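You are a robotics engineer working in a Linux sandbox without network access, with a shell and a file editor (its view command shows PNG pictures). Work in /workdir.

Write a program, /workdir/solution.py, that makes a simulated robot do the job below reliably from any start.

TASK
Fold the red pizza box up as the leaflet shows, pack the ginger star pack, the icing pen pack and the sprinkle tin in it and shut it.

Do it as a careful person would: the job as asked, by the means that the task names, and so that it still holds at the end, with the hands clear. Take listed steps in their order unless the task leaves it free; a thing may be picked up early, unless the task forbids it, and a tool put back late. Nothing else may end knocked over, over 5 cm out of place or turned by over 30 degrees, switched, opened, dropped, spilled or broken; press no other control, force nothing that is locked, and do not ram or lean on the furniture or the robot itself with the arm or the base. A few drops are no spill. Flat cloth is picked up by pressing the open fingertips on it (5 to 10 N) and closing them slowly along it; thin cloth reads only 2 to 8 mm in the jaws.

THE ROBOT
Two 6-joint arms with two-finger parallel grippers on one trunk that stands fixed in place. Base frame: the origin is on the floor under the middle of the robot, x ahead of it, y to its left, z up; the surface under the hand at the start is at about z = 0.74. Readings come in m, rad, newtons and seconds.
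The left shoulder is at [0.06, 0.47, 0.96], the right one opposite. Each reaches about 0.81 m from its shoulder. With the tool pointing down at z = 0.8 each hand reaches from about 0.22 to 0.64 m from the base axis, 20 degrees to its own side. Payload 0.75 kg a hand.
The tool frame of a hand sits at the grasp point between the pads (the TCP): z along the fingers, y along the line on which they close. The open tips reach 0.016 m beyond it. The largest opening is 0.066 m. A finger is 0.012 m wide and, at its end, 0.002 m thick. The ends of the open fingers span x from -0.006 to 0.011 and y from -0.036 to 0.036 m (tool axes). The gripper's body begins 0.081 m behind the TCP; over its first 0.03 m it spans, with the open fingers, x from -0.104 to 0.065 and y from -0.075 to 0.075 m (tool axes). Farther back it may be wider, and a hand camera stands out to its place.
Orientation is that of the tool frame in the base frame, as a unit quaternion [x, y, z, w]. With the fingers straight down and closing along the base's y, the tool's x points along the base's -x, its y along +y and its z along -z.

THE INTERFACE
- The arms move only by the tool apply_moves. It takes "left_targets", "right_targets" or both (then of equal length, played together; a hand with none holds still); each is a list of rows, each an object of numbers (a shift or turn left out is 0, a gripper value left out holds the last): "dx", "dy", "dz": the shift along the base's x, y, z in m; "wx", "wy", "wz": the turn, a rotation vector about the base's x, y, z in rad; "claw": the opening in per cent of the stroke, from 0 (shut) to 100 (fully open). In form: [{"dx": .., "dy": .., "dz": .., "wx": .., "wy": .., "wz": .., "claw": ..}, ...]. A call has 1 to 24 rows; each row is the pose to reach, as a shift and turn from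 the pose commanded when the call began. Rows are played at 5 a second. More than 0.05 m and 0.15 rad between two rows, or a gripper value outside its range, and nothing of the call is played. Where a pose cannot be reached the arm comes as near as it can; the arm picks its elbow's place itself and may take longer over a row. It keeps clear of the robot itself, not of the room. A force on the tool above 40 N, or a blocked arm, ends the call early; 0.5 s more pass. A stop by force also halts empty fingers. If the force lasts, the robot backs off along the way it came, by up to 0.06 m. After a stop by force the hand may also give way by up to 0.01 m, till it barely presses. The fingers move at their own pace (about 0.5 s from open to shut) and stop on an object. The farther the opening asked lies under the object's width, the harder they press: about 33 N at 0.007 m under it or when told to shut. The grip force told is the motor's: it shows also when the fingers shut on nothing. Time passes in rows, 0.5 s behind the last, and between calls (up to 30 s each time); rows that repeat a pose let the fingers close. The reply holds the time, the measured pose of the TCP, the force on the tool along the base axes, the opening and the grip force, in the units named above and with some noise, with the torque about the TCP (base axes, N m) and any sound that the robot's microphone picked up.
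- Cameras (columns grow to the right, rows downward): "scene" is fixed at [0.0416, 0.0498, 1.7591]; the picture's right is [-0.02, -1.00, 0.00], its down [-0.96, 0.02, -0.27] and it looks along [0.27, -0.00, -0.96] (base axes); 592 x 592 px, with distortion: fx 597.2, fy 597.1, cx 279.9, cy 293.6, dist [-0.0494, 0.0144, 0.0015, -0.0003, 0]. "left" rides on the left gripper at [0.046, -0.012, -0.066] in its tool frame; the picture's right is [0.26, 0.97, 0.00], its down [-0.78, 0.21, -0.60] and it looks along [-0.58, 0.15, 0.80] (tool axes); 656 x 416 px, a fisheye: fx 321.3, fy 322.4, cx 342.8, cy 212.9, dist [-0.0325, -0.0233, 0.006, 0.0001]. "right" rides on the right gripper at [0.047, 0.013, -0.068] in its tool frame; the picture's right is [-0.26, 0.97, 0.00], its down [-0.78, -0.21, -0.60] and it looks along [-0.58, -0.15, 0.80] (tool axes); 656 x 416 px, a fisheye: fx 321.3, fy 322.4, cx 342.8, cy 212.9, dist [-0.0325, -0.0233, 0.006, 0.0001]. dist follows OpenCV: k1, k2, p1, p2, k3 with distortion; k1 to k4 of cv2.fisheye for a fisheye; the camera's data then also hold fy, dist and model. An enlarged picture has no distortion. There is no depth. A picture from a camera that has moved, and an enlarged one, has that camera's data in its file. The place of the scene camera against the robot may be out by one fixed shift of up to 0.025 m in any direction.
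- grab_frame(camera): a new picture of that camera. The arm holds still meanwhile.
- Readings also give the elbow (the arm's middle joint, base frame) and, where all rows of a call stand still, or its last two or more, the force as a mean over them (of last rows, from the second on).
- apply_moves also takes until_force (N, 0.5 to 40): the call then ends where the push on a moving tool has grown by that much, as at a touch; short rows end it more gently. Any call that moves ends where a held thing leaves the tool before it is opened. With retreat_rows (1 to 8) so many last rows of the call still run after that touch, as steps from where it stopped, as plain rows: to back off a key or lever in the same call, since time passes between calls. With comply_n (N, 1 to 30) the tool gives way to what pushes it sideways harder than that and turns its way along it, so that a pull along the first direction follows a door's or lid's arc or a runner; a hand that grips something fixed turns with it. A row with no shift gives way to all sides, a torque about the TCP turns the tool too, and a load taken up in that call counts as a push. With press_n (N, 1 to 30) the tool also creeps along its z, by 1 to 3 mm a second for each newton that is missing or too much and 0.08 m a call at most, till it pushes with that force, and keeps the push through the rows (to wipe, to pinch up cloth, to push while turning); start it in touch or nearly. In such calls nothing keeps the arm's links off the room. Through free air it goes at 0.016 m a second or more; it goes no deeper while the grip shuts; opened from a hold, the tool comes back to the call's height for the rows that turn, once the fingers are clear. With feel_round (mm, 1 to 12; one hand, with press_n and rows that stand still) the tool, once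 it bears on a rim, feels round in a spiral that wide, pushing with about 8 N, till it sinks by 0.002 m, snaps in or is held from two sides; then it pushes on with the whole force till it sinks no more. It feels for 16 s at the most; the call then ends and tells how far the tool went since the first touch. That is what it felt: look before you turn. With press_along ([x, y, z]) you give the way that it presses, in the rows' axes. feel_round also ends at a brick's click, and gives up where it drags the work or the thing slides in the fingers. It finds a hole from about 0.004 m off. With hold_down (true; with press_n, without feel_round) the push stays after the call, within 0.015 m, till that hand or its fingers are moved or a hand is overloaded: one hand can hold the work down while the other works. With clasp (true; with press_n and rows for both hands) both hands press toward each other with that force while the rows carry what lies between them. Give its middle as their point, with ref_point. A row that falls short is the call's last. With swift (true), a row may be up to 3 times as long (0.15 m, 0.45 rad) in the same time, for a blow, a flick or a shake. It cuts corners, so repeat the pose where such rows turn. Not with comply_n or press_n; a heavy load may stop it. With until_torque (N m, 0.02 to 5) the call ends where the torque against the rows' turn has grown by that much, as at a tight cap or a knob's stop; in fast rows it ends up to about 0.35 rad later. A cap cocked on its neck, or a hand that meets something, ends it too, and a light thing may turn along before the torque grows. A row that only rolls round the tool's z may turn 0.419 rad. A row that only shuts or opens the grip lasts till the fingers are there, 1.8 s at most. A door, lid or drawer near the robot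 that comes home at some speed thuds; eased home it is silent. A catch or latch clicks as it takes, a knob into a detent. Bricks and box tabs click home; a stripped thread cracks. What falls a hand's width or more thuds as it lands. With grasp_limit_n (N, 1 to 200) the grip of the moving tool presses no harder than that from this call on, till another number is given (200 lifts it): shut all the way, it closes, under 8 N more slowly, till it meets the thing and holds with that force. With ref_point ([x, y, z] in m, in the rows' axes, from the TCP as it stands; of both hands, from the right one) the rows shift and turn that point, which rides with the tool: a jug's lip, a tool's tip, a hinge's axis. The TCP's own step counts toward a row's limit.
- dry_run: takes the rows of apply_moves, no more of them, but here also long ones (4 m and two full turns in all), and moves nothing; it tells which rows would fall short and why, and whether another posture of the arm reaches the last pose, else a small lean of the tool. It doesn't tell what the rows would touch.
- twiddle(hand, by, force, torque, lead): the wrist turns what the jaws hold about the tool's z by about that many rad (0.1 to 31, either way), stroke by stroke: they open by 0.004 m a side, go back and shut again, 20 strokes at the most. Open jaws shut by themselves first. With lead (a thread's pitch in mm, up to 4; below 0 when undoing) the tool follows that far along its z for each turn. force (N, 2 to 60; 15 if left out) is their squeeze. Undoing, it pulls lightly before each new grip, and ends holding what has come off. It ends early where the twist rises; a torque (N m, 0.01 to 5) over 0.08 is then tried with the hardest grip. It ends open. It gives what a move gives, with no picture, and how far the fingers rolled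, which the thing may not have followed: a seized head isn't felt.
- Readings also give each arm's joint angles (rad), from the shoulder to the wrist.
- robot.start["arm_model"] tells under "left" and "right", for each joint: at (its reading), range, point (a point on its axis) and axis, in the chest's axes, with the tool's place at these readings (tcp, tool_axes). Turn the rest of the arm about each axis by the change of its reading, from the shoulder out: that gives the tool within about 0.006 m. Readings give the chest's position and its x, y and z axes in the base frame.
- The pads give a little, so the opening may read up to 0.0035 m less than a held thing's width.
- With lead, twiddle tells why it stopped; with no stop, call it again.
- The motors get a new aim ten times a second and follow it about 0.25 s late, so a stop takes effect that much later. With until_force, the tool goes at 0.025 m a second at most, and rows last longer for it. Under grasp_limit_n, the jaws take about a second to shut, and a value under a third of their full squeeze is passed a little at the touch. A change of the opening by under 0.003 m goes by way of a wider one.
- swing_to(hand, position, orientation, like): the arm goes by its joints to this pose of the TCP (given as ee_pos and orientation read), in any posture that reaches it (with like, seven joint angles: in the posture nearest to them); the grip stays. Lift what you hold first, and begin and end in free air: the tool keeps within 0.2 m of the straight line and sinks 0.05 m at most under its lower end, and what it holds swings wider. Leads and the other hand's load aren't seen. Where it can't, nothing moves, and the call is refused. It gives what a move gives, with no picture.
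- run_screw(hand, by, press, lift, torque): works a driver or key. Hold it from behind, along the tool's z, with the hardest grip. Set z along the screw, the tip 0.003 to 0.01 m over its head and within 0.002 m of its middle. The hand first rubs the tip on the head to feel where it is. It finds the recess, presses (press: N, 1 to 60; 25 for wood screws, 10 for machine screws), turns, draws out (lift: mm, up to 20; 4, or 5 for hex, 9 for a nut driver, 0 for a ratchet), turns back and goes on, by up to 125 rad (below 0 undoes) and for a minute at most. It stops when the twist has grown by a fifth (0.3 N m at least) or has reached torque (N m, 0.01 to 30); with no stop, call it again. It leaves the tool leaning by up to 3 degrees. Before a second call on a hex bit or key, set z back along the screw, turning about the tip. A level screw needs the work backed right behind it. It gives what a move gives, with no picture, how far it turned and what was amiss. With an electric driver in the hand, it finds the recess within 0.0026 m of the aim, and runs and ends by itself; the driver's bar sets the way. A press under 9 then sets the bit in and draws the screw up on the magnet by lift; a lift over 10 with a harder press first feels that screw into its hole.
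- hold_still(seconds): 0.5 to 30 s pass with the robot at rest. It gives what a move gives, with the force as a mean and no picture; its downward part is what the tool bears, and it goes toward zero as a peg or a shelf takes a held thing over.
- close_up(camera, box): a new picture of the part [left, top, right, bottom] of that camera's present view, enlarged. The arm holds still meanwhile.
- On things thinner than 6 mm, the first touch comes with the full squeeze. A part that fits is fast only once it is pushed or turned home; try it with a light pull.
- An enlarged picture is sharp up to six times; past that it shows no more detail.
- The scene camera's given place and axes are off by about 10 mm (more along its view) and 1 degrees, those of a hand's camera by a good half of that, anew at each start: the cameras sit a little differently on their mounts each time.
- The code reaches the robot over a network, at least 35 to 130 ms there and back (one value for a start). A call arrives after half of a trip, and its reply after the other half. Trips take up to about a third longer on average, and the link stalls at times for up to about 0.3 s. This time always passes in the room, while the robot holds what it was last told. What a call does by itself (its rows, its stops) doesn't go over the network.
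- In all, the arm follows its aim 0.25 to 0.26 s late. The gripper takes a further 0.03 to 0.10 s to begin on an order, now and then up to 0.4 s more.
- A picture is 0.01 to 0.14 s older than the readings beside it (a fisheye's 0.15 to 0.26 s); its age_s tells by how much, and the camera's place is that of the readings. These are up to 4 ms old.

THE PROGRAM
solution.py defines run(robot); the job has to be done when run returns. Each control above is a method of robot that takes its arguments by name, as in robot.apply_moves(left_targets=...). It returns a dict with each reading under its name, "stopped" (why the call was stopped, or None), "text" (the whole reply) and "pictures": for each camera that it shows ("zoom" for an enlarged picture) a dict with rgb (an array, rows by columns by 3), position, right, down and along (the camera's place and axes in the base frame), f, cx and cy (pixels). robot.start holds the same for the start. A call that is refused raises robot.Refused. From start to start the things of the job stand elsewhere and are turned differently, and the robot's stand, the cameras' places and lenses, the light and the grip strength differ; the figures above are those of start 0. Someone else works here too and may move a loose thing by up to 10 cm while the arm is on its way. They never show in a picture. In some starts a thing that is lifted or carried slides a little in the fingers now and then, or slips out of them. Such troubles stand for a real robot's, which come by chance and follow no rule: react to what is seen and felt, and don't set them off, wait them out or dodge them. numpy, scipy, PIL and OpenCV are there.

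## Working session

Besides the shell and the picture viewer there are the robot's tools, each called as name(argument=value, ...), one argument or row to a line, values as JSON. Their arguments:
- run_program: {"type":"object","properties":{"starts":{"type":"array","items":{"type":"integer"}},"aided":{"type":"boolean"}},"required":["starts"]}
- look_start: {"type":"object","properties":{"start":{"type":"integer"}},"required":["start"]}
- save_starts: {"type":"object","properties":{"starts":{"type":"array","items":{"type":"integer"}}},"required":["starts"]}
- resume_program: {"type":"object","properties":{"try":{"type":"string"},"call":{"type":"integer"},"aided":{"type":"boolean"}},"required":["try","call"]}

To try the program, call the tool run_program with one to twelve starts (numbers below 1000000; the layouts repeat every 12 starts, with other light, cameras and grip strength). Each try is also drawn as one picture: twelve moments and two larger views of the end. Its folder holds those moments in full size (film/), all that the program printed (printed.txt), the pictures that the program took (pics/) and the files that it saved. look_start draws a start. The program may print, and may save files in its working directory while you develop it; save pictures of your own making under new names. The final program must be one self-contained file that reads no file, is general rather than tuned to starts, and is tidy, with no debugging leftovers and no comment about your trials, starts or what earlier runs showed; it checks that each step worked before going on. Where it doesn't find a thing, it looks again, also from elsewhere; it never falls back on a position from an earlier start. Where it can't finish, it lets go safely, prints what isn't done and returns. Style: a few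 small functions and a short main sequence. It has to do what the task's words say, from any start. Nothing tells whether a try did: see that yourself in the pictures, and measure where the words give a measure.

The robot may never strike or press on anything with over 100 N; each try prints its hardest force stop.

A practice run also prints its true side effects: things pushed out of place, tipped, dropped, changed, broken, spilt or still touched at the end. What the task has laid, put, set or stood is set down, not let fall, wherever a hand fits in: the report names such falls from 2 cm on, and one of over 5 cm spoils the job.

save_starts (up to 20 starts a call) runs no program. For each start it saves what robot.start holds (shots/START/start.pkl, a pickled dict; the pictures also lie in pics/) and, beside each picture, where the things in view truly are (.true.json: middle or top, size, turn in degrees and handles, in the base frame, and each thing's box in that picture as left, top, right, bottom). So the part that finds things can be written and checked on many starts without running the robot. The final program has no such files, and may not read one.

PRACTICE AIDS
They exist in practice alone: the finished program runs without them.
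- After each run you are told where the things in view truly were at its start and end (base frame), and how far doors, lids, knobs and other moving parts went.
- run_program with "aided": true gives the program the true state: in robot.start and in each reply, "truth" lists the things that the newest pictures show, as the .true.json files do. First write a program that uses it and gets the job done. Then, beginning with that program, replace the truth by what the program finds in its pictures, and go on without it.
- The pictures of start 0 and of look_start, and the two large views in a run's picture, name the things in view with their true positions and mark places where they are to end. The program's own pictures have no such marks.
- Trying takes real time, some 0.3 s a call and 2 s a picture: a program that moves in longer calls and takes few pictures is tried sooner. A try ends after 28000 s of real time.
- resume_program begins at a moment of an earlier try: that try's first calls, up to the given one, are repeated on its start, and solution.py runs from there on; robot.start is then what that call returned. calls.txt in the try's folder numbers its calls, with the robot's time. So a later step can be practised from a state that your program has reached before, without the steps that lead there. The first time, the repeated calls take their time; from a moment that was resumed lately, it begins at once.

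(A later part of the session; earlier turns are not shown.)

```bash
cd /workdir; cat parts/f_fold.py parts/h_place.py parts/i_things.py parts/e_table.py
```

```text
# ---------------------------------------------------------------- folding with one hand

PAD_SLOPE, CLAW_STEP, HOLD, LEAN, DRAW = 0.09, 0.0034, 18, 42, 0.015
FLAPS = {"flap": (44.3, (0, 30, -30)), **{("side", s): (53.2, (0, -30, 30, -60, 60)) for s in (1, -1)},
         **{("wing", s): (44, (-236, -260, -212)) for s in (1, -1)}}


class Flap:
    """A flap and the hand that folds it. The inner fingertip holds the card down `back` metres inside the
    crease, the hand leans about that tip, and the outer finger moves the flap."""

    def __init__(self, arms, box, name):
        panel, (length, places) = PANELS[name], FLAPS[name]
        self.name, self.angle, self.length = name, box.angles.get(name, 0), length / 1000
        self.out, self.width, self.back = box.way(*np.cross(EZ, panel.axis)), self.underside(self.angle).real.max(), 0.007
        options = []
        for along in places:
            self.origin = box.at(*(panel.pivot * 1000 + np.abs(panel.axis) * along + EZ * CARD * 1000))
            for self.finger in (1, -1):
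                aims = [self.aim(lean, 0.055) for lean in (-3, 10, 25, LEAN)]
                options += [(arm, aims, self.origin, self.finger) for arm in arms]
        self.arm, _, self.origin, self.finger = choose(options, avoid=box.bent({name: 0}).rims())

    def aim(self, lean, gap, push=0, **more):
        cos, sin = np.cos(np.radians(lean)), np.sin(np.radians(lean))
        tool = axes(sin * self.out - cos * EZ, -self.finger * (cos * self.out + sin * EZ))
        return Aim(self.origin - self.out * self.back, tool, gap, self.finger, -push * (EZ + 0.2 * self.out), **more)

    def underside(self, angle):
        """The flap's lower face at this angle, as complex numbers: outward from the crease, and up."""
        way = np.exp(1j * np.radians(angle))
        return np.linspace(0, self.length, 200) * way - 0.5j * CARD * (1 + way)

    def gap(self, angle, lean):
        """The opening at which the outer finger touches the flap at this angle."""
        seen = (self.underside(angle) + self.back) * np.exp(-1j * np.radians(lean))
        return (seen.real - PAD_SLOPE * seen.imag)[seen.imag >= min(0, seen.imag.max())].max()

    def press(self, *aims):
        return self.arm.move(*aims, press=HOLD)

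    def straddle(self, gap):
        """Come down with the outer finger clear of the flap's edge and press the inner one on the card."""
        above, height = self.aim(-3, gap).shifted(EZ * 0.005), self.underside(self.angle).imag.max() + 0.015
        need = self.back + self.width + 0.006 if height > 0.02 else gap
        clear = above.shifted(self.out * max(need - JAWS, 0), gap=min(max(need, gap + CLAW_STEP * (need > gap)), JAWS))
        self.arm.travel(clear.shifted(EZ * height), TABLE + max(height, 0.075), 0.01)
        landed = self.arm.move(clear, above) and self.arm.settle(above) and \
            self.arm.move(self.aim(-3, gap), self.aim(-3, gap, HOLD)) and self.press(self.aim(-3, gap, HOLD, rows=2))
        self.find_tip()
        return landed

    def find_tip(self):
        self.back = (self.origin - self.arm.now().tip(self.finger)) @ self.out

    def leave(self, *aims):
        last = replace(aims[-1] if aims else self.arm.aim, push=EZ * 0, rows=1)
        for _ in range(3):
            if self.arm.move(*aims, last, last.shifted(0.03 * (EZ - last.tool[:, 2]))):
                break
            aims, last = (), self.arm.aim.shifted(EZ * 0.005, gap=JAWS, rows=3)

    def pinch(self):
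        """Lift a low flap: squeeze it between its edge and the crease and lean the hand."""
        arm, low = self.arm, self.angle < 4
        self.back = 0.008 + 0.0001 * self.angle
        wide = min(self.gap(self.angle, -3) + (0.003 if low else 0.002), JAWS)
        going = self.straddle(wide)
        for squeeze in 0.0025 + wide - self.gap(self.angle, -3) + CLAW_STEP * np.arange(3):
            if going and arm.grip() < (8 if low else 4):
                going = self.press(replace(arm.aim, squeeze=max(squeeze, CLAW_STEP), rows=2))
                NOTE("closed", self)
        if not going:
            return self.leave()
        claw, first = arm.aim.gap - arm.aim.squeeze, arm.gap()
        self.find_tip()
        path = []
        for lean in np.linspace(-1, LEAN, 24):
            shrink = max(self.back, 0) * (np.cos(np.radians(self.angle)) - np.cos(np.radians(self.angle + 1.1 * lean + 3)))
            held = claw - CLAW_STEP * np.floor(shrink / CLAW_STEP + 0.45)
            path.append(self.aim(lean, first - shrink, HOLD, squeeze=first - shrink - held).shifted(-self.out * DRAW * lean / LEAN))
        going = self.press(*path)
        NOTE("leant", self)
        self.find_tip()
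        self.leave(*[self.aim(22, first, 12, squeeze=0.002, rows=4), self.aim(17, wide + 0.002, 3, rows=3)] * going)

    def bend(self, target, lean, dwell):
        """Fold a raised flap over, as far toward the target as one stroke can, and hold it there so many seconds."""
        self.back = min(JAWS + 0.003 - self.width, 0.85 * self.length)
        wide = min(self.back + self.width + 0.012, JAWS)
        if not self.straddle(wide):
            return self.leave()
        limit = lean + 80
        if self.back > 0.016:
            limit = lean + 90 + np.degrees(np.arcsin(self.back * np.cos(np.radians(lean + 5)) / self.length))
        upright = self.aim(-3, min(self.gap(min(target - 40, 72), -3), wide), HOLD, rows=6)
        leaning = self.aim(lean, self.gap(min(target, lean + 72), lean), HOLD, rows=10)
        over = self.aim(lean, self.gap(min(target, limit), lean), HOLD, rows=6)
        going = self.press(upright, leaning, over)
        NOTE(("over", round(limit)), self)
        if going and dwell and limit > target:
            going = self.press(replace(over, rows=round(5 * dwell)))
            NOTE("dwelt", self)
        back = [replace(over, push=-EZ * 8, rows=2), replace(leaning, push=-EZ * 6, rows=6), self.aim(10, wide, 4, rows=5)]
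        self.leave(*back * going)


def raise_flap(arms, box, name):
    """One stroke on a flap. Card springs back by two fifths, so it is folded far beyond upright."""
    flap = Flap(arms, box, name)
    if flap.angle < 30:
        flap.pinch()
    elif name[0] == "wing":
        flap.bend(163, 32 if box.angles.get(("wing", -name[1]), 0) > 60 else 38, 8)
    else:
        flap.bend(155, 38, 0 if name == "flap" else 8)


# ---------------------------------------------------------------- moving the box

def drag(arms, points, way, avoid):
    """Press the fingertips down at one of the points and slide what is under them."""
    arm, (start, end) = choose(((arm, [Aim(point, tool, 0), Aim(point + way, tool, 0)]) for point in points
                                for arm in arms for tool in arm.stances(point, (0, 15, 30, 45))), avoid=avoid)
    if arm.travel(start.shifted(EZ * 0.008), ABOVE_WALLS, 0.004) and arm.move(start, replace(start, push=-EZ * 15)):
        arm.move(replace(end, push=unit(way) * 6 - EZ * 15, rows=int(np.linalg.norm(way) / 0.012) + 3), press=15)
    let_go(arm)


def drag_box(arms, box, goal):
    drag(arms, [box.at(0, y, 3) for y in (-40, 0, 40, -200, 160)], 1.08 * vec(*(goal - box.pose)[:2], 0), box.rims())


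def carry_box(arms, box, goal, meanwhile=None):
    """Take the box by a raised side and slide it to the goal (x, y, yaw); tilt it there if something
    is to be done meanwhile."""
    def grips(s, y, lean, finger, steps):
        return [Aim(moved.at(81.5 * s, y, 34), axes(moved.way(0, lean, -1), moved.way(finger, 0)), CARD, squeeze=0.003)
                for moved in map(Box, np.linspace(box.pose, goal, steps))]

    ways = [(s, y, lean, finger) for lean in (0, 0.3, -0.3) for y in (0, -40, 40) for s in (1, -1) for finger in (1, -1)
            if box.angles.get(("side", s), 0) > 70]
    rims = box.rims()
    arm, _, way = choose(((arm, grips(*way, 3), way) for way in ways for arm in arms), avoid=rims[rims[:, 2] > TABLE + 0.08])
    aims = grips(*way, int(np.abs((goal - box.pose) / vec(0.012, 0.012, 0.04)).max()) + 3)
    height = max(ABOVE_WALLS, rims[:, 2].max() + 0.02)
    arm.make_room(aims[-1])
    if arm.travel(replace(aims[0], gap=0.06, squeeze=0), height, 0.002) and arm.move(replace(aims[0], rows=5), *aims):
        if meanwhile:
            arm.move(aims[-1].shifted(EZ * 0.036, rows=5))
            meanwhile()
            arm.move(replace(aims[-1], rows=5))
    arm.move(replace(arm.aim, gap=0.05, squeeze=0, rows=4))
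    let_go(arm)

# ---------------------------------------------------------------- the things to pack

RAYS = np.stack([np.cos(np.radians(np.arange(0, 360, 10))), np.sin(np.radians(np.arange(0, 360, 10)))])


@dataclass
class Thing:
    """A pack or a round tin: its size, its colours in various lights (HSV ranges of top and side), its row in the box (mm)
    and where it was seen last (x, y, yaw)."""
    name: str
    size: np.ndarray
    paints: list
    row: float
    pose: np.ndarray = None

    def round(self):
        return self.size[0] == self.size[1]

    def corners(self, pose, foot=TABLE):
        plan = RAYS.T if self.round() else CORNERS[::2, :2] * 2 - 1
        plan = plan * self.size[:2] / 2 @ rotation(EZ * pose[2])[:2, :2].T + pose[:2]
        return np.vstack([np.c_[plan, np.full(len(plan), z)] for z in (foot, foot + self.size[2])])

    def match(self, view, masks, blob, foot):
        """How far (in metres) the outline that fits the blob best usually misses it, and the pose of that outline."""
        camera, reach, seen = view.camera(), blob @ RAYS, (blob @ RAYS).max(0) + 0.7
        free = sample(cv2.erode(view.arm.mask, np.ones((5, 5)), borderValue=0), blob[reach.argmax(0)]) > 0.99
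        grid = GROUND.reshape(-1, 3)[::3] + EZ * self.size[2] / 2
        offs = np.linalg.norm(view.project(grid, camera) - blob.mean(0), axis=1)
        middle = grid[offs.argmin()]

        def misses(pose):
            lower, upper = np.split(view.project(self.corners(pose, foot), camera) @ RAYS, 2)
            return (np.clip(seen, upper.max(0), np.maximum(lower, upper).max(0)) - seen)[free]

        if free.sum() < 24 or offs.min() > 20:
            return 1, None
        pose = min((vec(*middle[:2], yaw) for yaw in np.radians(np.arange(0, 180, 10))), key=lambda p: np.std(misses(p)))
        for noise in (8, 3, 1.5):
            pose = fit(misses, pose, pose, vec(0.02, 0.02, 0.2), noise)
        outline = view.project(self.corners(pose, foot), camera).astype(np.int32)
        whole, top = (cv2.fillConvexPoly(0 * view.arm.mask, cv2.convexHull(part), 1) * view.arm.mask
                      for part in (outline, np.split(outline, 2)[1]))
        if top[masks[0]].sum() <= 0.4 * top.sum() or whole[masks[-1]].sum() <= 0.02 * whole.sum():
            return 1, None
        return np.percentile(np.abs(misses(pose)), 70) * np.linalg.norm(middle - camera[0]) / view.focal[0], pose

    def spot(self, view, foot=TABLE):
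        """Look for the thing in the view. Returns how far its outline is missed; a rough match is kept as a hint."""
        hsv = cv2.cvtColor(cv2.GaussianBlur(view.rgb, (0, 0), 0.7), cv2.COLOR_RGB2HSV)
        painted = [[cv2.inRange(hsv, *shade) * view.arm.mask > 250 for shade in paint] for paint in self.paints]
        found = [self.match(view, masks, blob, foot) for masks in painted for blob in blobs(np.any(masks, 0))]
        miss, pose = min(found, key=lambda f: f[0], default=(1, None))
        if miss < self.size[0] / 10:
            self.pose = pose
        return miss

    def guess(self, views):
        """Take the middlemost of the places where the views show the thing."""
        poses = [self.pose for view in views if self.spot(view) < 0.003]
        self.pose = min(poses, key=lambda pose: np.linalg.norm((poses - pose)[:, :2], axis=1).sum(), default=None)


def blobs(mask):
    """The outlines of the largest patches."""
    closed = cv2.morphologyEx(mask.astype(np.uint8), cv2.MORPH_CLOSE, np.ones((7, 7)))
    contours = cv2.findContours(closed, cv2.RETR_EXTERNAL, cv2.CHAIN_APPROX_NONE)[0]
    return [c[:, 0] for c in sorted(contours, key=cv2.contourArea)[:-9:-1] if cv2.contourArea(c) > 200]


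def things():
    green = [[((40, least, 30), (92, 255, 255))] for least in (35, 70)]
    blue = [[((98, least, 30), (135, 255, 255))] for least in (45, 80, 120)]
    white_and_orange = [[((0, 0, 120), (180, most, 255)), ((13, 160, 30), (28, 255, 255))] for most in (15, 30, 50, 80)]
    return [Thing("ginger star pack", mm(115, 52, 26), green, 40), Thing("icing pen pack", mm(110, 38, 20), blue, -5.5),
            Thing("sprinkle tin", mm(46, 46, 26), white_and_orange, -56)]


def looks(arm, target, distance):
    """The aims from which the camera sees the target, from all round."""
    outs = [(slant, turn(EZ, heading) @ EX) for headings in ((180, 0), (90, 270)) for slant in (0.45, 0.8, 1.2) for heading in headings]
    aims = [arm.gaze(target + distance * unit(slant * out + EZ), target, np.cross(out, EZ)) for slant, out in outs]
    return [aim for aim in aims if arm.comfort(aim) > 0.3]


def find(arm, box, thing):
    """Look for the thing till it is seen well from near by, where it was expected."""
    places = [(0.45, 0.28), (0.62, 0.25), (0.3, 0.35), (0.55, 0.05), (0.5, 0.5), (0.3, 0.15)] * vec(1, arm.side)
    far, fails = cycle(product((0, 5, 10), [box.pose[:2], *places])), 0
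    for _ in range(30):
        near = thing.pose is not None and fails < 4
        choice, place = (fails, thing.pose[:2]) if near else next(far)
        target = vec(*place, TABLE + 0.015)
        aims = looks(arm, target, 0.2 if near else 0.32)
        if aims:
            arm.travel(aims[choice % len(aims)], ABOVE_WALLS, 0.01)
        miss = thing.spot(arm.look(), box.ground(target))
        NOTE(("saw", 1000 * miss))
        if near and miss < 0.003 and np.linalg.norm(thing.pose[:2] - place) < 0.03:
            return
        fails = fails + 1 if near or miss > thing.size[0] / 10 else 0
    raise Failed(f"the {thing.name} was not found")


def grips(arm, box, thing, goal):
    """The ways to take the thing across its width, carry it level and set it down at the goal: the arm and its aims."""
    width, height = thing.size[1], thing.size[2] - 0.014
    take, put = (vec(*pose[:2], box.ground(pose) + height) for pose in (thing.pose, goal))
    way = [take] + [vec(*point[:2], ABOVE_WALLS + 0.005) for point in np.linspace(take, put, 7)] + [put]
    lasts = goal[2] + np.pi * (vec(0, 1) - thing.round() / 2)
    firsts = thing.pose[2] + vec(0, np.pi)
    if thing.round():
        firsts = lasts if box.ground(thing.pose) > TABLE else np.arange(8) * np.pi / 4
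    for lean, first, last in product((0, 0.25, -0.25, 0.5, -0.5), firsts, lasts):
        yaws = first + ((last - first + np.pi) % (2 * np.pi) - np.pi) * np.clip(np.arange(-1, 8) / 6, 0, 1)
        yield arm, [Aim(point, rotation(EZ * yaw) @ axes(vec(lean, 0, -1), EY), width, squeeze=0.006)
                    for point, yaw in zip(way, yaws)], goal


def transfer(arm, box, thing, aims, goal):
    """Pick the thing up, carry it higher than the box's walls and set it down."""
    def loose(aim, room):
        return replace(aim, gap=min(aim.gap + room, JAWS), squeeze=0, push=EZ * 0, rows=4)

    def holds():
        return arm.grip() > 6 and abs(arm.gap() - take.gap) < 0.006

    take, *way, put = aims
    ready = loose(take, 0.008 if box.ground(thing.pose) > TABLE else 0.02)
    if arm.travel(ready.shifted(EZ * 0.025), ABOVE_WALLS, 0.002) and arm.settle(ready, 0.002):
        arm.move(replace(take, rows=5))
        NOTE("gripped")
    if holds() and arm.move(*way) and holds() and arm.settle(way[-1], 0.002) and arm.settle(put.shifted(EZ * 0.035)):
        NOTE("carried")
        arm.move(put.shifted(EZ * 0.004, rows=6), replace(put, push=-EZ * 4, rows=4))
        thing.pose = goal
        NOTE("set")
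    elif holds() and arm.aim.point[2] > take.point[2] + 0.01:
        back = [replace(arm.aim, point=vec(*arm.aim.point[:2], way[0].point[2])), way[0], replace(take, rows=8)]
        arm.move(*(replace(aim, gap=take.gap, squeeze=take.squeeze) for aim in back))
        NOTE("back")
    arm.move(loose(replace(arm.aim, gap=take.gap), 0.005))
    let_go(arm)


def nudge(arm, box, thing):
    """Push a pack forward into its row with the edges of both fingers."""
    x, y = box.plan(thing.corners(thing.pose)).T

    def stroke_with(tool):
        flesh = FINGER @ tool.T
        lead = 1000 * np.max(flesh[flesh[:, 2] < 0.012] @ box.way(0, 1))
        return [Aim(box.at(np.clip(x.mean(), -10, 10), edge - lead, 1000 * (CARD + thing.size[2]) - 12), tool, 0.05, rows=rows)
                for edge, rows in ((y.min() - 5, 1), (thing.row - 500 * thing.size[1], 12))]

    tools = [axes(box.way(0, -lean, -1), box.way(s, 0)) for lean in (0, 0.2) for s in (1, -1)]
    start, end = choose((arm, stroke_with(tool)) for tool in tools)[1]
    if arm.travel(start.shifted(EZ * 0.02), ABOVE_WALLS, 0.002) and arm.move(replace(start, rows=4), end):
        arm.settle(replace(end, rows=1), 0.002)
        thing.pose = vec(*box.at(x.mean(), thing.row)[:2], box.pose[2])
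        NOTE("set")
    arm.move(arm.aim.shifted(box.way(0, -0.012), rows=2))
    let_go(arm)


def pulled(arm, thing):
    """The thing's pose after a pull toward the middle of the arm's reach."""
    return thing.pose + 0.045 * unit(vec(0.35, 0.3 * arm.side, thing.pose[2]) - thing.pose)


def pull_in(arm, box, thing):
    """Slide a thing that cannot be taken where it lies."""
    drag([arm], [vec(*thing.pose[:2], TABLE + thing.size[2])], pulled(arm, thing) - thing.pose, box.rims())
    thing.pose = pulled(arm, thing)


def move_thing(arm, box, thing, goals):
    """Carry the thing to one of the goals, or first pull it into reach."""
    options = [option for goal in goals for option in grips(arm, box, thing, goal)]
    if options and all(arm.comfort(*aims[:2]) < 0.15 for _, aims, _ in options):
        pull_in(arm, box, thing)
    else:
        transfer(arm, box, thing, *choose(options, avoid=box.rims())[1:])


def free_spots(arm, thing, taken):
    """The poses within easy reach in which the thing would lie on the table clear of what is taken, the nearest first."""
    points = GROUND[::3, ::3, :2].reshape(-1, 2)
    points = points[np.linalg.norm(points - arm.shoulder[:2], axis=1) < 0.63]
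    for point in sorted(points, key=lambda point: np.linalg.norm(point - thing.pose[:2])):
        for pose in (vec(*point, yaw) for yaw in np.radians(np.arange(0, 180, 30))):
            corners = thing.corners(pose)
            if arm.table.depth(corners).min() > 0.03 and room(corners, *taken) > 0.02:
                yield pose


# ---------------------------------------------------------------- the table

FAN = np.stack([np.cos(np.radians(np.arange(0, 360, 2))), np.sin(np.radians(np.arange(0, 360, 2)))])
SHIFTS = np.mgrid[-15:11, -25:11, -10:1].reshape(3, -1).T * vec(0.01, 0.01, np.radians(5))


def room(points, *others):
    """How far the points' convex outline on the table is from the nearest of the others' outlines."""
    reach = (points[:, :2] @ FAN).max(0)
    return min((((other[:, :2] @ FAN).min(0) - reach).max() for other in others), default=1)


class Table:
    """The table as the views of the flat box show it: its near edge and the leaflet that stands on it."""

    def __init__(self, views, box):
        pixels = [view.project(GROUND) for view in views]
        unseen = [~view.sees(p) | (np.linalg.norm(GROUND - view.camera()[0], axis=-1) > 0.6)
                  for view, p in zip(views, pixels)]
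        light = np.ma.array([sample(view.rgb.max(-1), p) for view, p in zip(views, pixels)], float, mask=unseen)
        red = np.ma.array([sample(view.redness, p) > 0.15 for view, p in zip(views, pixels)], mask=unseen)
        self.inward, self.edge = self.find_edge(np.log(np.ma.median(light, 0).filled(np.nan) + 10), box)
        self.fixtures = self.find_leaflet(red.mean(0).filled(0) > 0.25, box)

    @staticmethod
    def find_edge(light, box):
        """The line before the box at which the dark floor gives way to the bright table."""
        slopes, lines = np.stack(np.gradient(light), -1), []
        near = np.isfinite(slopes).all(-1) & (np.abs(GROUND[..., 1]) < 0.3)
        for inward in FAN.T[FAN[0] > 0.5]:
            bins = box.pose[:2] @ inward + np.arange(-0.4, -0.04, CELL)
            steps = np.histogram(GROUND[near, :2] @ inward, bins, weights=slopes[near] @ inward)[0]
            lines += zip(np.convolve(steps, (1, 2, 1), "same"), cycle([inward]), bins + CELL / 2)
        return max(lines, key=lambda line: line[0])[1:]

    def find_leaflet(self, red, box):
        """The outline round the red drawings, with their white border."""
        beside = (GROUND[red, :2] @ FAN - (box.corners()[:, :2] @ FAN).max(0)).max(1) > 0.012
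        red[red] = beside & (self.depth(GROUND[red]) > 0.2)
        drawings = cv2.erode(red.astype(np.uint8), np.ones((3, 3)), borderValue=0)
        sheet = cv2.dilate(drawings, cv2.getStructuringElement(cv2.MORPH_ELLIPSE, (15, 15))) > 0
        return [cv2.convexHull(GROUND[sheet, :2].astype(np.float32))[:, 0]] if sheet.any() else []

    def depth(self, points):
        """How far in from the near edge the points are."""
        return points[..., :2] @ self.inward - self.edge

    def place(self, box, wish, depth, obstacles, turning):
        """The pose nearest to the wish in which the box has room and its middle lies this far in from the edge."""
        shape, best, least = Box(np.zeros(3), box.angles).corners(), wish, np.inf

        def lack(pose, wanted):
            return max(wanted - room(shape @ rotation(EZ * pose[2]).T + pose, *self.fixtures, *obstacles), 0)

        poses = wish + vec(*self.inward, 0) * max(depth - self.depth(wish), 0) + SHIFTS
        costs = np.linalg.norm(SHIFTS * vec(1, 1, 0.15), axis=1)
        allowed = (self.depth(poses) > depth - 0.003) & (poses[:, 0] > 0.33) & (turning | (SHIFTS[:, 2] == 0))
        for cost, pose in sorted(zip(costs[allowed], poses[allowed]), key=lambda pair: pair[0]):
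            if cost >= least:
                break
            cost += 20 * lack(pose, 0.02)
            if cost < least and (cost := cost + 20 * lack((pose + box.pose) / 2, 0)) < least:
                best, least = pose, cost
        return best
```

```bash
cd /workdir; cat parts/d_see.py parts/e_calibrate.py; cat mk.sh; cat src/dbg.py
```

```text
# ---------------------------------------------------------------- seeing

def picture_axes(picture):
    left, _, right = np.linalg.svd(np.array([picture["right"], picture["down"], picture["along"]], float).T)
    return left @ right


def sample(image, pixels):
    flat = pixels.reshape(-1, 1, 2).astype(np.float32)
    parts = [cv2.remap(image, flat[i:i + 30000], None, cv2.INTER_LINEAR) for i in range(0, len(flat), 30000)]
    return np.concatenate(parts).reshape(pixels.shape[:-1] + image.shape[2:])


class View:
    """A picture of a hand's fisheye camera and the joint readings at which it was taken."""

    def __init__(self, picture, arm, q):
        self.arm, self.q, self.rgb = arm, q, np.asarray(picture["rgb"])
        self.focal, self.centre = vec(picture["f"], picture["fy"]), vec(picture["cx"], picture["cy"])
        self.lens = np.r_[np.asarray(picture["dist"], float)[3::-1], 1]
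        smooth = cv2.GaussianBlur(self.rgb.astype(np.float32), (0, 0), 0.7)
        self.redness = smooth @ vec(1, -2, 1).astype(np.float32) / (smooth.sum(-1) + 20)

    def camera(self):
        return self.arm.camera(self.q)

    def project(self, points, camera=None):
        eye, spin = camera or self.camera()
        local = (points - eye) @ spin
        off = np.hypot(local[..., 0], local[..., 1]) + 1e-9
        angle = np.minimum(np.arctan2(off, local[..., 2]), 1.5)
        return self.centre + self.focal * local[..., :2] * (angle * np.polyval(self.lens, angle ** 2) / off)[..., None]

    def sees(self, pixels):
        return sample(self.arm.mask, pixels) > 0.99

    def normals(self, points, along, outward, camera=None):
        """Pixels of edge points, their outward normals in the picture, and pixels per metre outward."""
        pixels = self.project(points, camera)
        tangent = self.project(points + along * 1e-4, camera) - pixels + 1e-12
        normals = unit(tangent @ np.array([[0, 1], [-1, 0]]))
        scale = ((self.project(points + outward * 1e-4, camera) - pixels) * normals).sum(1) / 1e-4
        return pixels, normals * np.where(scale < 0, -1, 1)[:, None], np.abs(scale) + 1e-6


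def find_steps(image, pixels, normals, reach):
    """Where the image drops most steeply along each normal, and by how much."""
    offsets = np.arange(-reach - 1.5, reach + 1.6, 0.5)
    profile = sample(image, pixels[:, None] + normals[:, None] * offsets[:, None])
    drop = profile[:, :-4] - profile[:, 4:]
    best, each = drop[:, 1:-1].argmax(1) + 1, np.arange(len(pixels))
    before, peak, after = (drop[each, best + k] for k in (-1, 0, 1))
    shift = np.clip((after - before) / (2 * np.maximum(2 * peak - before - after, 1e-6)), -1, 1)
    return pixels + normals * (offsets[best + 2] + shift / 2)[:, None], peak


class Edges:
    """The rims of the box that a view should show as red against not red, and where it does show them."""

    def __init__(self, view, box, reach):
        self.view, self.pieces = view, []
        frames, eye = box.frames(), view.camera()[0]
        local, owner, points, along, outward = [], [], [], [], []
        for index, (name, panel) in enumerate(PANELS.items()):
            spin, shift = frames[name]
            local.append(panel.rim + EZ * np.sign(spin[:, 2] @ (eye - spin @ panel.rim[0] - shift)) * CARD / 2)
            owner.append(np.full(len(panel.rim), index))
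            points.append(local[-1] @ spin.T + shift)
            outward.append(panel.rim_normals @ spin.T)
            along.append(np.cross(outward[-1], spin[:, 2]))
        local, owner, points, along, outward = map(np.concatenate, (local, owner, points, along, outward))
        pixels, normals, scale = view.normals(points, along, outward)
        step = outward * (2 / scale)[:, None]
        which, face = cast(frames, eye, points - step)
        shown = (which == owner) & face & ~cast(frames, eye, points + step)[1] & view.sees(pixels)
        found, drop = find_steps(view.redness, pixels, normals, reach)
        good = shown & (drop > 0.05) & view.sees(found)
        self.expected = np.bincount(owner[shown], minlength=len(PANELS))
        self.local, self.owner, self.found, self.normals = local[good], owner[good], found[good], normals[good]

    def misses(self, frames, camera):
        """How many pixels each rim point lies from the edge found for it."""
        spins, shifts = (np.array(part)[self.owner] for part in zip(*frames.values()))
        points = np.einsum("nij,nj->ni", spins, self.local) + shifts
        return ((self.view.project(points, camera) - self.found) * self.normals).sum(1)


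def fit(misses, x, expected, spread, noise):
    """Least squares that gives little weight to misses far beyond the noise, with a prior on x."""
    for _ in range(5):
        now = misses(x)
        slopes = np.array([misses(x + step) - now for step in np.diag(spread * 1e-3)]) * 1e3
        weighted = slopes / (noise ** 2 + now ** 2)
        x = x - spread * np.linalg.solve(weighted @ slopes.T + np.eye(len(x)), weighted @ now + (x - expected) / spread)
    return x



class Match:
    """How well a state of the box explains the red and the thin cut edges in a view."""

    def __init__(self, view):
        self.view, self.camera = view, view.camera()
        self.red = cv2.pyrDown(np.clip(view.redness / 0.06 - 2, -1, 1) * view.arm.mask)
        dips = cv2.morphologyEx(view.redness, cv2.MORPH_BLACKHAT, np.ones((7, 7)))
        self.lines = cv2.GaussianBlur(np.clip(dips / 0.12 - 0.3, 0, 1), (0, 0), 1) - 0.15 * (view.redness > 0.2)

    def shape(self, frames, names=PANELS):
        canvas = np.zeros(self.red.shape, np.uint8)
        outlines = [PANELS[name].outline @ frames[name][0].T + frames[name][1] for name in names]
        pixels = np.round(self.view.project(np.vstack(outlines), self.camera) * 8).astype(np.int32)
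        for polygon in np.split(pixels, np.cumsum([len(outline) for outline in outlines[:-1]])):
            cv2.fillPoly(canvas, [polygon], 1, shift=4)
        return canvas

    def area(self, frames, heed=1):
        return 4 * np.sum(self.red * self.shape(frames) * heed)

    def cuts(self, frames, names):
        eye, points, owner = self.camera[0], [], []
        for name in names:
            panel, (spin, shift) = PANELS[name], frames[name]
            rim = panel.rim @ spin.T + shift
            facing = (unit(eye - rim) * (panel.rim_normals @ spin.T)).sum(1) > 0.3
            points.append(rim[panel.cut & facing])
            owner += [list(PANELS).index(name)] * len(points[-1])
        points = np.vstack(points + [eye + EZ])
        pixels = self.view.project(points, self.camera)
        shown = (cast(frames, eye, points)[0] == owner + [-2]) & self.view.sees(pixels)
        return 25 * sample(self.lines, pixels)[shown].sum()


def climb(score, x, steps, halvings):
    """Go uphill along the axes of x in ever shorter steps."""
    best = score(x)
    while halvings >= 0:
        before = best
        for step in np.diag(steps):
            for sign in (1, -1):
                while (value := score(x + sign * step)) > best:
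                    x, best = x + sign * step, value
        if best == before:
            steps, halvings = steps / 2, halvings - 1
    return x


def find_place(matches, box, states, moving, reach):
    """Slide the box onto the red, paying no heed to where its moving panels could be."""
    middle, heeds = mm(0, -60, 0), []
    for match in matches:
        swept = sum((match.shape(box.bent(state).frames(), moving) > 0 for state in states if moving), 0 * match.red)
        heeds.append(cv2.dilate(swept, np.ones((9, 9))) == 0)

    def placed(x):
        return Box(x - vec(*(rotation(EZ * x[2]) @ middle)[:2], 0), box.angles)

    def overlap(x):
        frames = placed(x).frames()
        return sum(match.area(frames, heed) for match, heed in zip(matches, heeds))

    return placed(climb(overlap, vec(*box.at(*middle * 1000)[:2], box.pose[2]), reach * vec(1, 1, 4), np.log2(reach / 0.001)))


def search_box(views, box, loose):
    """Roughly: where the box has slid to and how far the loose creases are folded now."""
    matches, moving, step = [Match(view) for view in views], list(loose), (0, 3, 9, 18)[len(loose)]
    for name, panel in PANELS.items():
        moving += [name] * (panel.parent in moving and name not in moving)
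    ranges = [np.arange(-48 if name[0] == "ear" else 0, 100, step) for name in loose]
    states = [dict(zip(loose, angles)) for angles in product(*ranges)]

    def likeness(angles):
        frames = box.bent(dict(zip(loose, angles))).frames()
        return sum(match.area(frames) + match.cuts(frames, moving) for match in matches)

    for reach in (0.016, 0.008):
        box = find_place(matches, box, states[::3], moving, reach)
    for _ in range(2 if len(loose) == 2 else 1):
        best = max((vec(*state.values()) for state in states), key=likeness)
        box = box.bent(dict(zip(loose, climb(likeness, best, np.full(len(loose), step / 2), 1))))
        if len(loose) == 2:
            box = find_place(matches, box, [], [], 0.008)
    return box


def fit_box(views, box):
    """Fit the place and all folded creases to the edges. Also returns the share of the edges that agree."""
    names, cameras = list(box.angles), [view.camera() for view in views]
    x = first = np.r_[box.pose, list(box.angles.values())]

    def misses(x):
        frames = Box(x[:3], dict(zip(names, x[3:]))).frames()
        return np.concatenate([e.misses(frames, camera) for e, camera in zip(edges, cameras)])

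    for reach in (8, 4, 2.5):
        edges = [Edges(view, box, reach) for view in views]
        x = fit(misses, x, first, np.r_[0.004, 0.004, 0.02, np.full(len(names), 2.0)], max(reach / 4, 0.8))
        box = Box(x[:3], dict(zip(names, x[3:])))
    return box, np.sum(np.abs(misses(x)) < 1.5) / (sum(e.expected.sum() for e in edges) + 1)

# ---------------------------------------------------------------- finding the blank and calibrating the arms

ERROR_SPREAD = np.r_[[0.02] * 3, [0.04] * 3, [0.006] * 3, [0.012] * 3, [0.006] * 3, [0.008] * 3]
CELL = 0.004
GROUND = np.stack(np.broadcast_arrays(np.arange(0.05, 0.9, CELL)[:, None], np.arange(-0.9, 0.7, CELL), TABLE), -1)


def finger_outline(s):
    """Points, tangents and outward directions of the outline of an open finger's end, in tool axes."""
    lines = [((8.5, 34.5, 16), (13.8, 44.8, -9), (1, 1, 0)), ((8.5, 33, 16), (-1.1, 32.9, 15.7), (0, -1, 1)),
             ((-1.1, 32.9, 15.7), (-13.3, 36, -19.3), (-1, 0, 0))]
    rows = [(a + (b - a) * t, unit(b - a), out) for a, b, out in np.array(lines) * vec(1, s, 1) / 1000
            for t in np.linspace(0.15, 0.9, 10)]
    return np.array(rows).transpose(1, 0, 2)


def mounted(arm, error):
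    return arm.mount[0] + error[12:15], rotation(error[15:]) @ arm.mount[1]


def find_fingers(arm, views):
    """Mask the fingers, which stay dark in all views, and return the misfit of their outline as a function."""
    view, value = views[0], np.max([v.rgb.max(-1) for v in views], 0).astype(np.float32)
    dark = -np.log(cv2.GaussianBlur(value, (0, 0), 0.7) + 40)
    free = (value > 0.5 * np.percentile(value, 70)).astype(np.uint8)
    arm.mask = cv2.erode(free, np.ones((9, 9)), borderValue=0).astype(np.float32)
    shifts, found, normals = np.mgrid[-60:61:2, -60:61:2].reshape(2, -1).T[:, None], [], []
    for s in (1, -1):
        pixels, out, _ = view.normals(*finger_outline(s), mounted(arm, np.zeros(18)))
        steps = sample(dark, pixels - 3 * out + shifts) - sample(dark, pixels + 3 * out + shifts)
        found.append(find_steps(dark, pixels + shifts[np.clip(steps, -0.3, 0.3).mean(1).argmax()], out, 8)[0])
        normals.append(out)
    points = np.vstack([finger_outline(s)[0] for s in (1, -1)])
    return lambda error: ((view.project(points, mounted(arm, error)) - np.vstack(found)) * np.vstack(normals)).sum(1)


def locate_blank(views):
    """Match the flat blank's shape to the red on the table."""
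    evidence = np.zeros(GROUND.shape[:2], np.float32)
    for view in views:
        pixels = view.project(GROUND)
        evidence += view.sees(pixels) * np.where(sample(view.redness, pixels) > 0.15, 1, -1)
    evidence, best = np.pad(np.sign(evidence), 100), (0, None)
    for yaw in np.radians(np.arange(-180, 180, 3)):
        shape = np.zeros((201, 201), np.uint8)
        for panel in PANELS.values():
            corners = (panel.corners @ rotation(EZ * yaw).T)[:, 1::-1] / CELL + 100
            cv2.fillPoly(shape, [np.round(corners).astype(np.int32)], 1)
        pattern = 2.0 * shape - cv2.dilate(shape, np.ones((13, 13)))
        score = cv2.matchTemplate(evidence, pattern.astype(np.float32), cv2.TM_CCORR) / np.abs(pattern).sum()
        if score.max() > best[0]:
            best = score.max(), Box(vec(*GROUND[np.unravel_index(score.argmax(), score.shape)][:2], yaw))
    return best[1] if best[0] > 0.5 else None


def fit_arm(arm, views, box, reaches, box_spread):
    """Find the arm's errors and the flat blank's place that explain all views. Returns the median miss in pixels."""
    fingers, first = find_fingers(arm, views), box.pose.copy()

    def misses(x):
        frames = Box(x[18:]).frames()
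        return np.concatenate([e.misses(frames, arm.camera(e.view.q, x[:18])) for e in edges] + [fingers(x[:18])] * 3)

    for reach in reaches:
        edges, noise = [Edges(view, box, reach) for view in views], max(reach / 4, 1)
        x = fit(misses, np.r_[arm.error, box.pose], np.r_[np.zeros(18), first],
                np.r_[ERROR_SPREAD, box_spread * vec(1, 1, 3)], noise)
        arm.error, box.pose = x[:18], x[18:]
    return np.median(np.abs(misses(x)))


def glance(arm, target, heading, lean, distance):
    """The aim from which the camera sees the target. The heading of its gaze (degrees) and the tool's lean
    (outward, sideways) count from the line between shoulder and target."""
    out = unit((target - arm.shoulder) * vec(1, 1, 0))
    tool = axes(lean[0] * out + lean[1] * np.cross(EZ, out) - EZ, turn(EZ, 90 + heading) @ out)
    return Aim(target + tool @ (TIP - arm.mount[0] - distance * GAZE), tool)


def outlook(arm, box, shift=(0, 0, 0), tall=False):
    """The aim from which an arm watches the whole box; from higher up if its lid may be standing."""
    middle, eye = vec(*box.pose[:2], TABLE + 0.05 * tall), mm(0, 230, 330) if arm.side > 0 else mm(-60, -250, 280)
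    eye = middle + eye + mm(*shift) + tall * (mm(-60, -30, 80) if arm.side < 0 else mm(0, 0, 20))
    eye[1] = np.clip(eye[1], -0.47, 0.47)
    return arm.gaze(eye, middle + mm(45 + 5 * arm.side, -50 + 10 * arm.side, 0), -arm.side * EX)


def survey(arm):
    """Look over the table from high up until the blank is found."""
    views = []
    for y, lean in ((0.12, 0.4), (0.28, 0.1), (0.42, -0.2)):
        arm.travel(Aim(vec(0.3, y * arm.side, 1.06), axes(vec(-0.2, -lean * arm.side, -1), EY)), 0, 0.01)
        views.append(arm.look())
        find_fingers(arm, views)
        box = len(views) > 1 and locate_blank(views)
        if box:
            return box, views
    raise Failed("the flat box was not found")


def calibrate(arm, box, views, box_spread):
    """Look at the flat blank in many postures and fit the arm's errors to it. True if they explain the views."""
    fit_arm(arm, views, box, (40, 25, 12, 6), 4 * box_spread)
    for y, heading, (out, aside), distance in CALIBRATION_LOOKS:
        target = box.at(0, y if arm.side < 0 else 30 - 0.7 * y)
        aims = (glance(arm, target, -heading * arm.side, (out + 0.2 * more, aside * arm.side), distance + 0.03 * more)
                for more in range(6))
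        if arm.visit(aims, TABLE + 0.08, 0.01):
            views.append(arm.look())
    if arm.visit([outlook(arm, box)], TABLE + 0.08, 0.01):
        views.append(arm.look())
    return fit_arm(arm, views, box, (25, 12, 6, 3, 3), box_spread) < 0.8


CALIBRATION_LOOKS = [(-160, 0, (0, 0), 0.32), (-160, 60, (0.2, 0.4), 0.28), (-120, 100, (0, -0.2), 0.3),
                     (-60, 60, (0.4, 0), 0.28), (60, 50, (0.3, 0), 0.3), (60, 0, (0.6, -0.4), 0.3),
                     (0, -50, (0.5, 0.4), 0.3), (-100, -90, (0.2, 0), 0.28), (-160, -40, (0, -0.4), 0.26),
                     (-100, 20, (0, 0), 0.24)]

#!/bin/bash
# ./mk.sh            final program (NOTE/SEEN lines stripped)
# ./mk.sh log        the same with logging;  ./mk.sh exp.py  with logging and another main
cd /workdir
if [ -z "$1" ]; then cat parts/[a-z]_*.py | grep -v 'NOTE(\|SEEN(' > solution.py
elif [ "$1" = log ]; then (cat parts/[a-z]_*.py src/dbg.py; echo 'run=spied(run)') > solution.py
else (cat parts/[a-z]_*.py src/dbg.py "$1"; echo 'run=spied(run)') > solution.py; fi

import pickle,time,os,traceback
np.set_printoptions(precision=4,suppress=True,linewidth=200)
LOG=open('log.txt','w'); T0=time.time()
def log(*a,**k): print(*a,file=LOG,flush=True,**k)
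SHORT={'left side':('side',1),'right side':('side',-1),'left front ear':('ear',1,1),'right front ear':('ear',-1,1),'left back ear':('ear',1,-1),'right back ear':('ear',-1,-1),'front wall':'front','wall top':'top','inner wall':'inner','back wall':'back','lid':'lid','lid flap':'flap','left lid wing':('wing',1),'right lid wing':('wing',-1)}
def nm(k): return k if isinstance(k,str) else k[0]+''.join('+-'[v<0] for v in k[1:])
def fmt(ang,m=.7): return ' '.join(f'{nm(k)}={v:.0f}' for k,v in ang.items() if abs(v)>=m)
def draw(view,box,reach=3):
    e=Edges(view,box,reach); im=view.rgb.copy(); fr=box.frames()
    for n,p in PANELS.items():
        for q in view.project(p.rim@fr[n][0].T+fr[n][1]): cv2.circle(im,tuple(int(round(a)) for a in np.clip(q,-9,999)),0,(0,0,255),-1)
    for q in e.found: cv2.circle(im,tuple(int(round(a)) for a in q),1,(0,255,0),-1)
    return im[...,::-1]
class Spy:
    """Passes calls on, keeps the truth (when aided) and logs stops and sounds."""
    def __init__(s,robot):
        global G; G=s
        s.robot,s.start,s.Refused=robot,robot.start,robot.Refused; s.T={}; s.angles={}; s.raw=None; s.map=None; s.t=0; s.said={}; s.last='right'; s.pics=0; s.records=[]; s.bench=None; s.take(robot.start)
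    def take(s,r):
        T={t['name'].replace('red pizza box ',''):t for t in r.get('truth') or []}; s.T.update(T); s.t=r.get('time_s',s.t)
        s.angles.update({SHORT[n]:t['now'] for n,t in T.items() if n in SHORT})
        if 'red pizza box' in T:
            b=T['red pizza box']; yaw=(np.radians(b['yaw']+180)+np.pi)%(2*np.pi)-np.pi
            if 'front wall' in T and 'back wall' in T:
                v=np.array(T['front wall']['pivot'])-T['back wall']['pivot']; yaw=(yaw+2*np.arctan2(-v[0],v[1]))/3
            s.raw=vec(*b['centre'][:2],yaw)
        if 'leaflet' in T:
            c=np.array(T['leaflet']['centre'])
            if np.abs(c-s.__dict__.setdefault('leaf',c)).max()>.0015: log(' <LEAFLET %s t%.0f>'%(((c-s.leaf)*1e3).round()[:2],s.t),end=''); s.leaf=c
        if r.get('stopped') and 'left the tool' not in r['stopped']: log(' <STOP',r['stopped'][11:75]+'>',end='')
        for k in r:
            if 'reach' in k: log(' <REACH',k[:5],str(r[k])[:70]+'>',end='')
        if r.get('heard'): log(' <HEARD',str(r['heard'])+'>',end='')
        return r
    def __getattr__(s,name):
        def call(**k):
            if name=='apply_moves': s.last='left' if 'left_targets' in k else 'right'
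            s.pics+=name=='grab_frame'
            try: return s.take(getattr(s.robot,name)(**k))
            except s.Refused as e: log(' <REFUSED',str(e)[:90]+'>',end=''); raise
        return call
    def mapped(s,p):
        a,b=s.map; dy=a[2]-b[2]; return np.r_[a[:2]+rotation(EZ*dy)[:2,:2]@(p[:2]-b[:2]),p[2]+dy]
    def true(s): return Box(s.mapped(s.raw),dict(s.angles)) if s.map is not None else None
    def changed(s,keep=()):
        c={k:v for k,v in s.angles.items() if abs(v-s.said.get(k,0))>2.5 or k in keep}; s.said.update(c); return fmt(c,0)
def NOTE(tag,flap=None):
    if flap: return log(' %s%.0f w%.0f G%.0f,'%(tag[0] if isinstance(tag,str) else 'o',G.angles.get(flap.name,0),flap.arm.gap()*1e3,flap.arm.grip()),end='')
    if isinstance(tag,tuple):
        if tag[0]=='slip' or tag[0]=='c' and tag[1]>=.8: return
        return log(' [%s]'%' '.join('%.3g'%v if isinstance(v,float) else str(v) for v in tag),end='')
    arm=G.bench.arms[G.last=='left']; b=G.true() or G.bench.box; n=arm.now(); R=rotation(EZ*b.pose[2])*1e3
    log('\n     %s %s | %s %s e%s w%.0f G%.0f F%s'%(tag,G.changed(),arm.name[0],((n.point-b.at(0,0))@R).round().astype(int),((n.point-arm.aim.tip())@R).round().astype(int),arm.gap()*1e3,arm.grip(),np.round(arm.reading[arm.name+'_ft_force']).astype(int)),end='')
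    if tag in('gripped','carried','set'): log(' ',true_thing(G.thing),end='')
def true_thing(th):
    t=G.T.get(th.name)
    if not t or G.map is None: return ''
    return 'true %s z%.0f yaw%.0f tilt%s'%(Box(G.raw).plan(vec(*t['centre'])).round(),(t['centre'][2]-TABLE)*1e3,(t['yaw']-np.degrees(G.raw[2])+90)%180-90,t.get('tilt'))
def record(views,**k):
    G.records.append(dict(views=[(v.arm.name,v.q,v.number) for v in views],true=G.true() and (G.true().pose,G.true().angles),T={n:G.T.get(n) for n in('ginger star pack','icing pen pack','sprinkle tin')},raw=G.raw,**k))
    pickle.dump(dict(records=G.records,map=G.map,start=dict(G.start,pictures={c:{**p,'rgb':None} for c,p in G.start['pictures'].items()}),arms={a.name:(a.error,a.mask.astype(bool)) for a in G.bench.arms}),open('records.pkl','wb'))
def SEEN(bench,views,loose,box,share):
    if G.map is None and G.raw is not None: G.map=(bench.box.pose.copy(),G.raw.copy()); [log((a.error*1e3).round().astype(int)) for a in bench.arms]
    t=G.true(); record(views,before=(bench.box.pose,dict(bench.box.angles)),loose=loose,box=(box.pose,dict(box.angles)),share=share)
    log(' => #%d t%.0f q%.2f %.0f %.0f %.0f'%(len(G.records)-1,G.t,share,*box.pose[:2]*1e3,np.degrees(box.pose[2])),fmt({k:box.angles[k] for k in loose},0),end='')
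    if t:
        d=(box.pose-t.pose)*vec(1e3,1e3,57.3); log(' | T',G.changed(loose),'| err',d.round().astype(int) if np.abs(d/vec(2,2,1)).max()>1 else '',fmt({k:box.angles.get(k,0)-v for k,v in t.angles.items()},3.5),end='')
    log()
_look=Arm.look
def _l(self): v=_look(self); v.number=G.pics; return v
Arm.look=_l
_spot=Thing.spot
def _s(self,view,foot=TABLE):
    miss=_spot(self,view,foot); ok=miss<.003
    if 'G' in globals() and G.bench and not QUIET:
        G.thing=self; record([view],thing=self.name,foot=foot,pose=self.pose,ok=ok); t=G.T.get(self.name); log(' #%d'%(len(G.records)-1),end='')
        if ok and t and G.map is not None: d=self.pose-G.mapped(vec(*t['centre'][:2],np.radians(t['yaw']))); log(' err(%.0f %.0f %.0f)'%(*d[:2]*1e3,0 if self.round() else (np.degrees(d[2])+90)%180-90),end='')
    return miss
Thing.spot=_s
QUIET=[]
_chart=Bench.chart
def _c(self,views):
    QUIET.append(1); _chart(self,views); QUIET.clear()
    log('table %.3f %.0f'%(self.table.edge,np.degrees(np.arctan2(*self.table.inward[::-1]))),[t.pose is not None and t.pose.round(3).tolist() for t in self.things])
Bench.chart=_c
def announce(name):
    f=globals()[name]
    def w(*a,**k):
        log(('\n' if name in('transfer','pull_in','pack','nudge') else '')+name,*[nm(x) for x in a[1:] if isinstance(x,(str,tuple))],end='')
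        if name=='pack': log('',a[1].name,end='')
        try: return f(*a,**k)
        except Exception as e: log('\nEXC',repr(e) if isinstance(e,Failed) else traceback.format_exc()[-700:]); raise
    globals()[name]=w
for n in 'raise_flap press_side turn_ear roll_front seat_tabs lift_lid close_lid drag_box carry_box transfer nudge pull_in pack'.split(): announce(n)
_steer=steer_in
def steer_in(arm,aims,inward):
    def mv(*aims,**k):
        for a in aims:
            if not Arm.move(arm,a,**k): return False
            b=G.true()
            if b and a.rows>2:
                sp,sh=b.frames()['flap']; n=arm.now(); f=max((1,-1),key=lambda f:n.tip(f)[1]); p=(n.tip(f)-sh)@sp*1e3
                log(' (%.0f %.0f %.0f: %.0f %.0f)'%(*[b.angles.get(k,0) for k in('back','lid','flap')],-302.7-p[1],-p[2]),end='')
        return True
    arm.move=mv
    try: return _steer(arm,aims,inward)
    finally: del arm.move
_init=Bench.__init__
def _i(self,robot): _init(self,robot); G.bench=self
Bench.__init__=_i
def spied(main):
    def run(robot):
        log('began',time.strftime('%H:%M:%S'))
        try: main(Spy(robot))
        except Exception: log(traceback.format_exc()[-900:])
        log('\nEND t%.0f real%.0f'%(G.t,time.time()-T0),fmt(G.angles),*[true_thing(t) for t in things()])
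    return run
```

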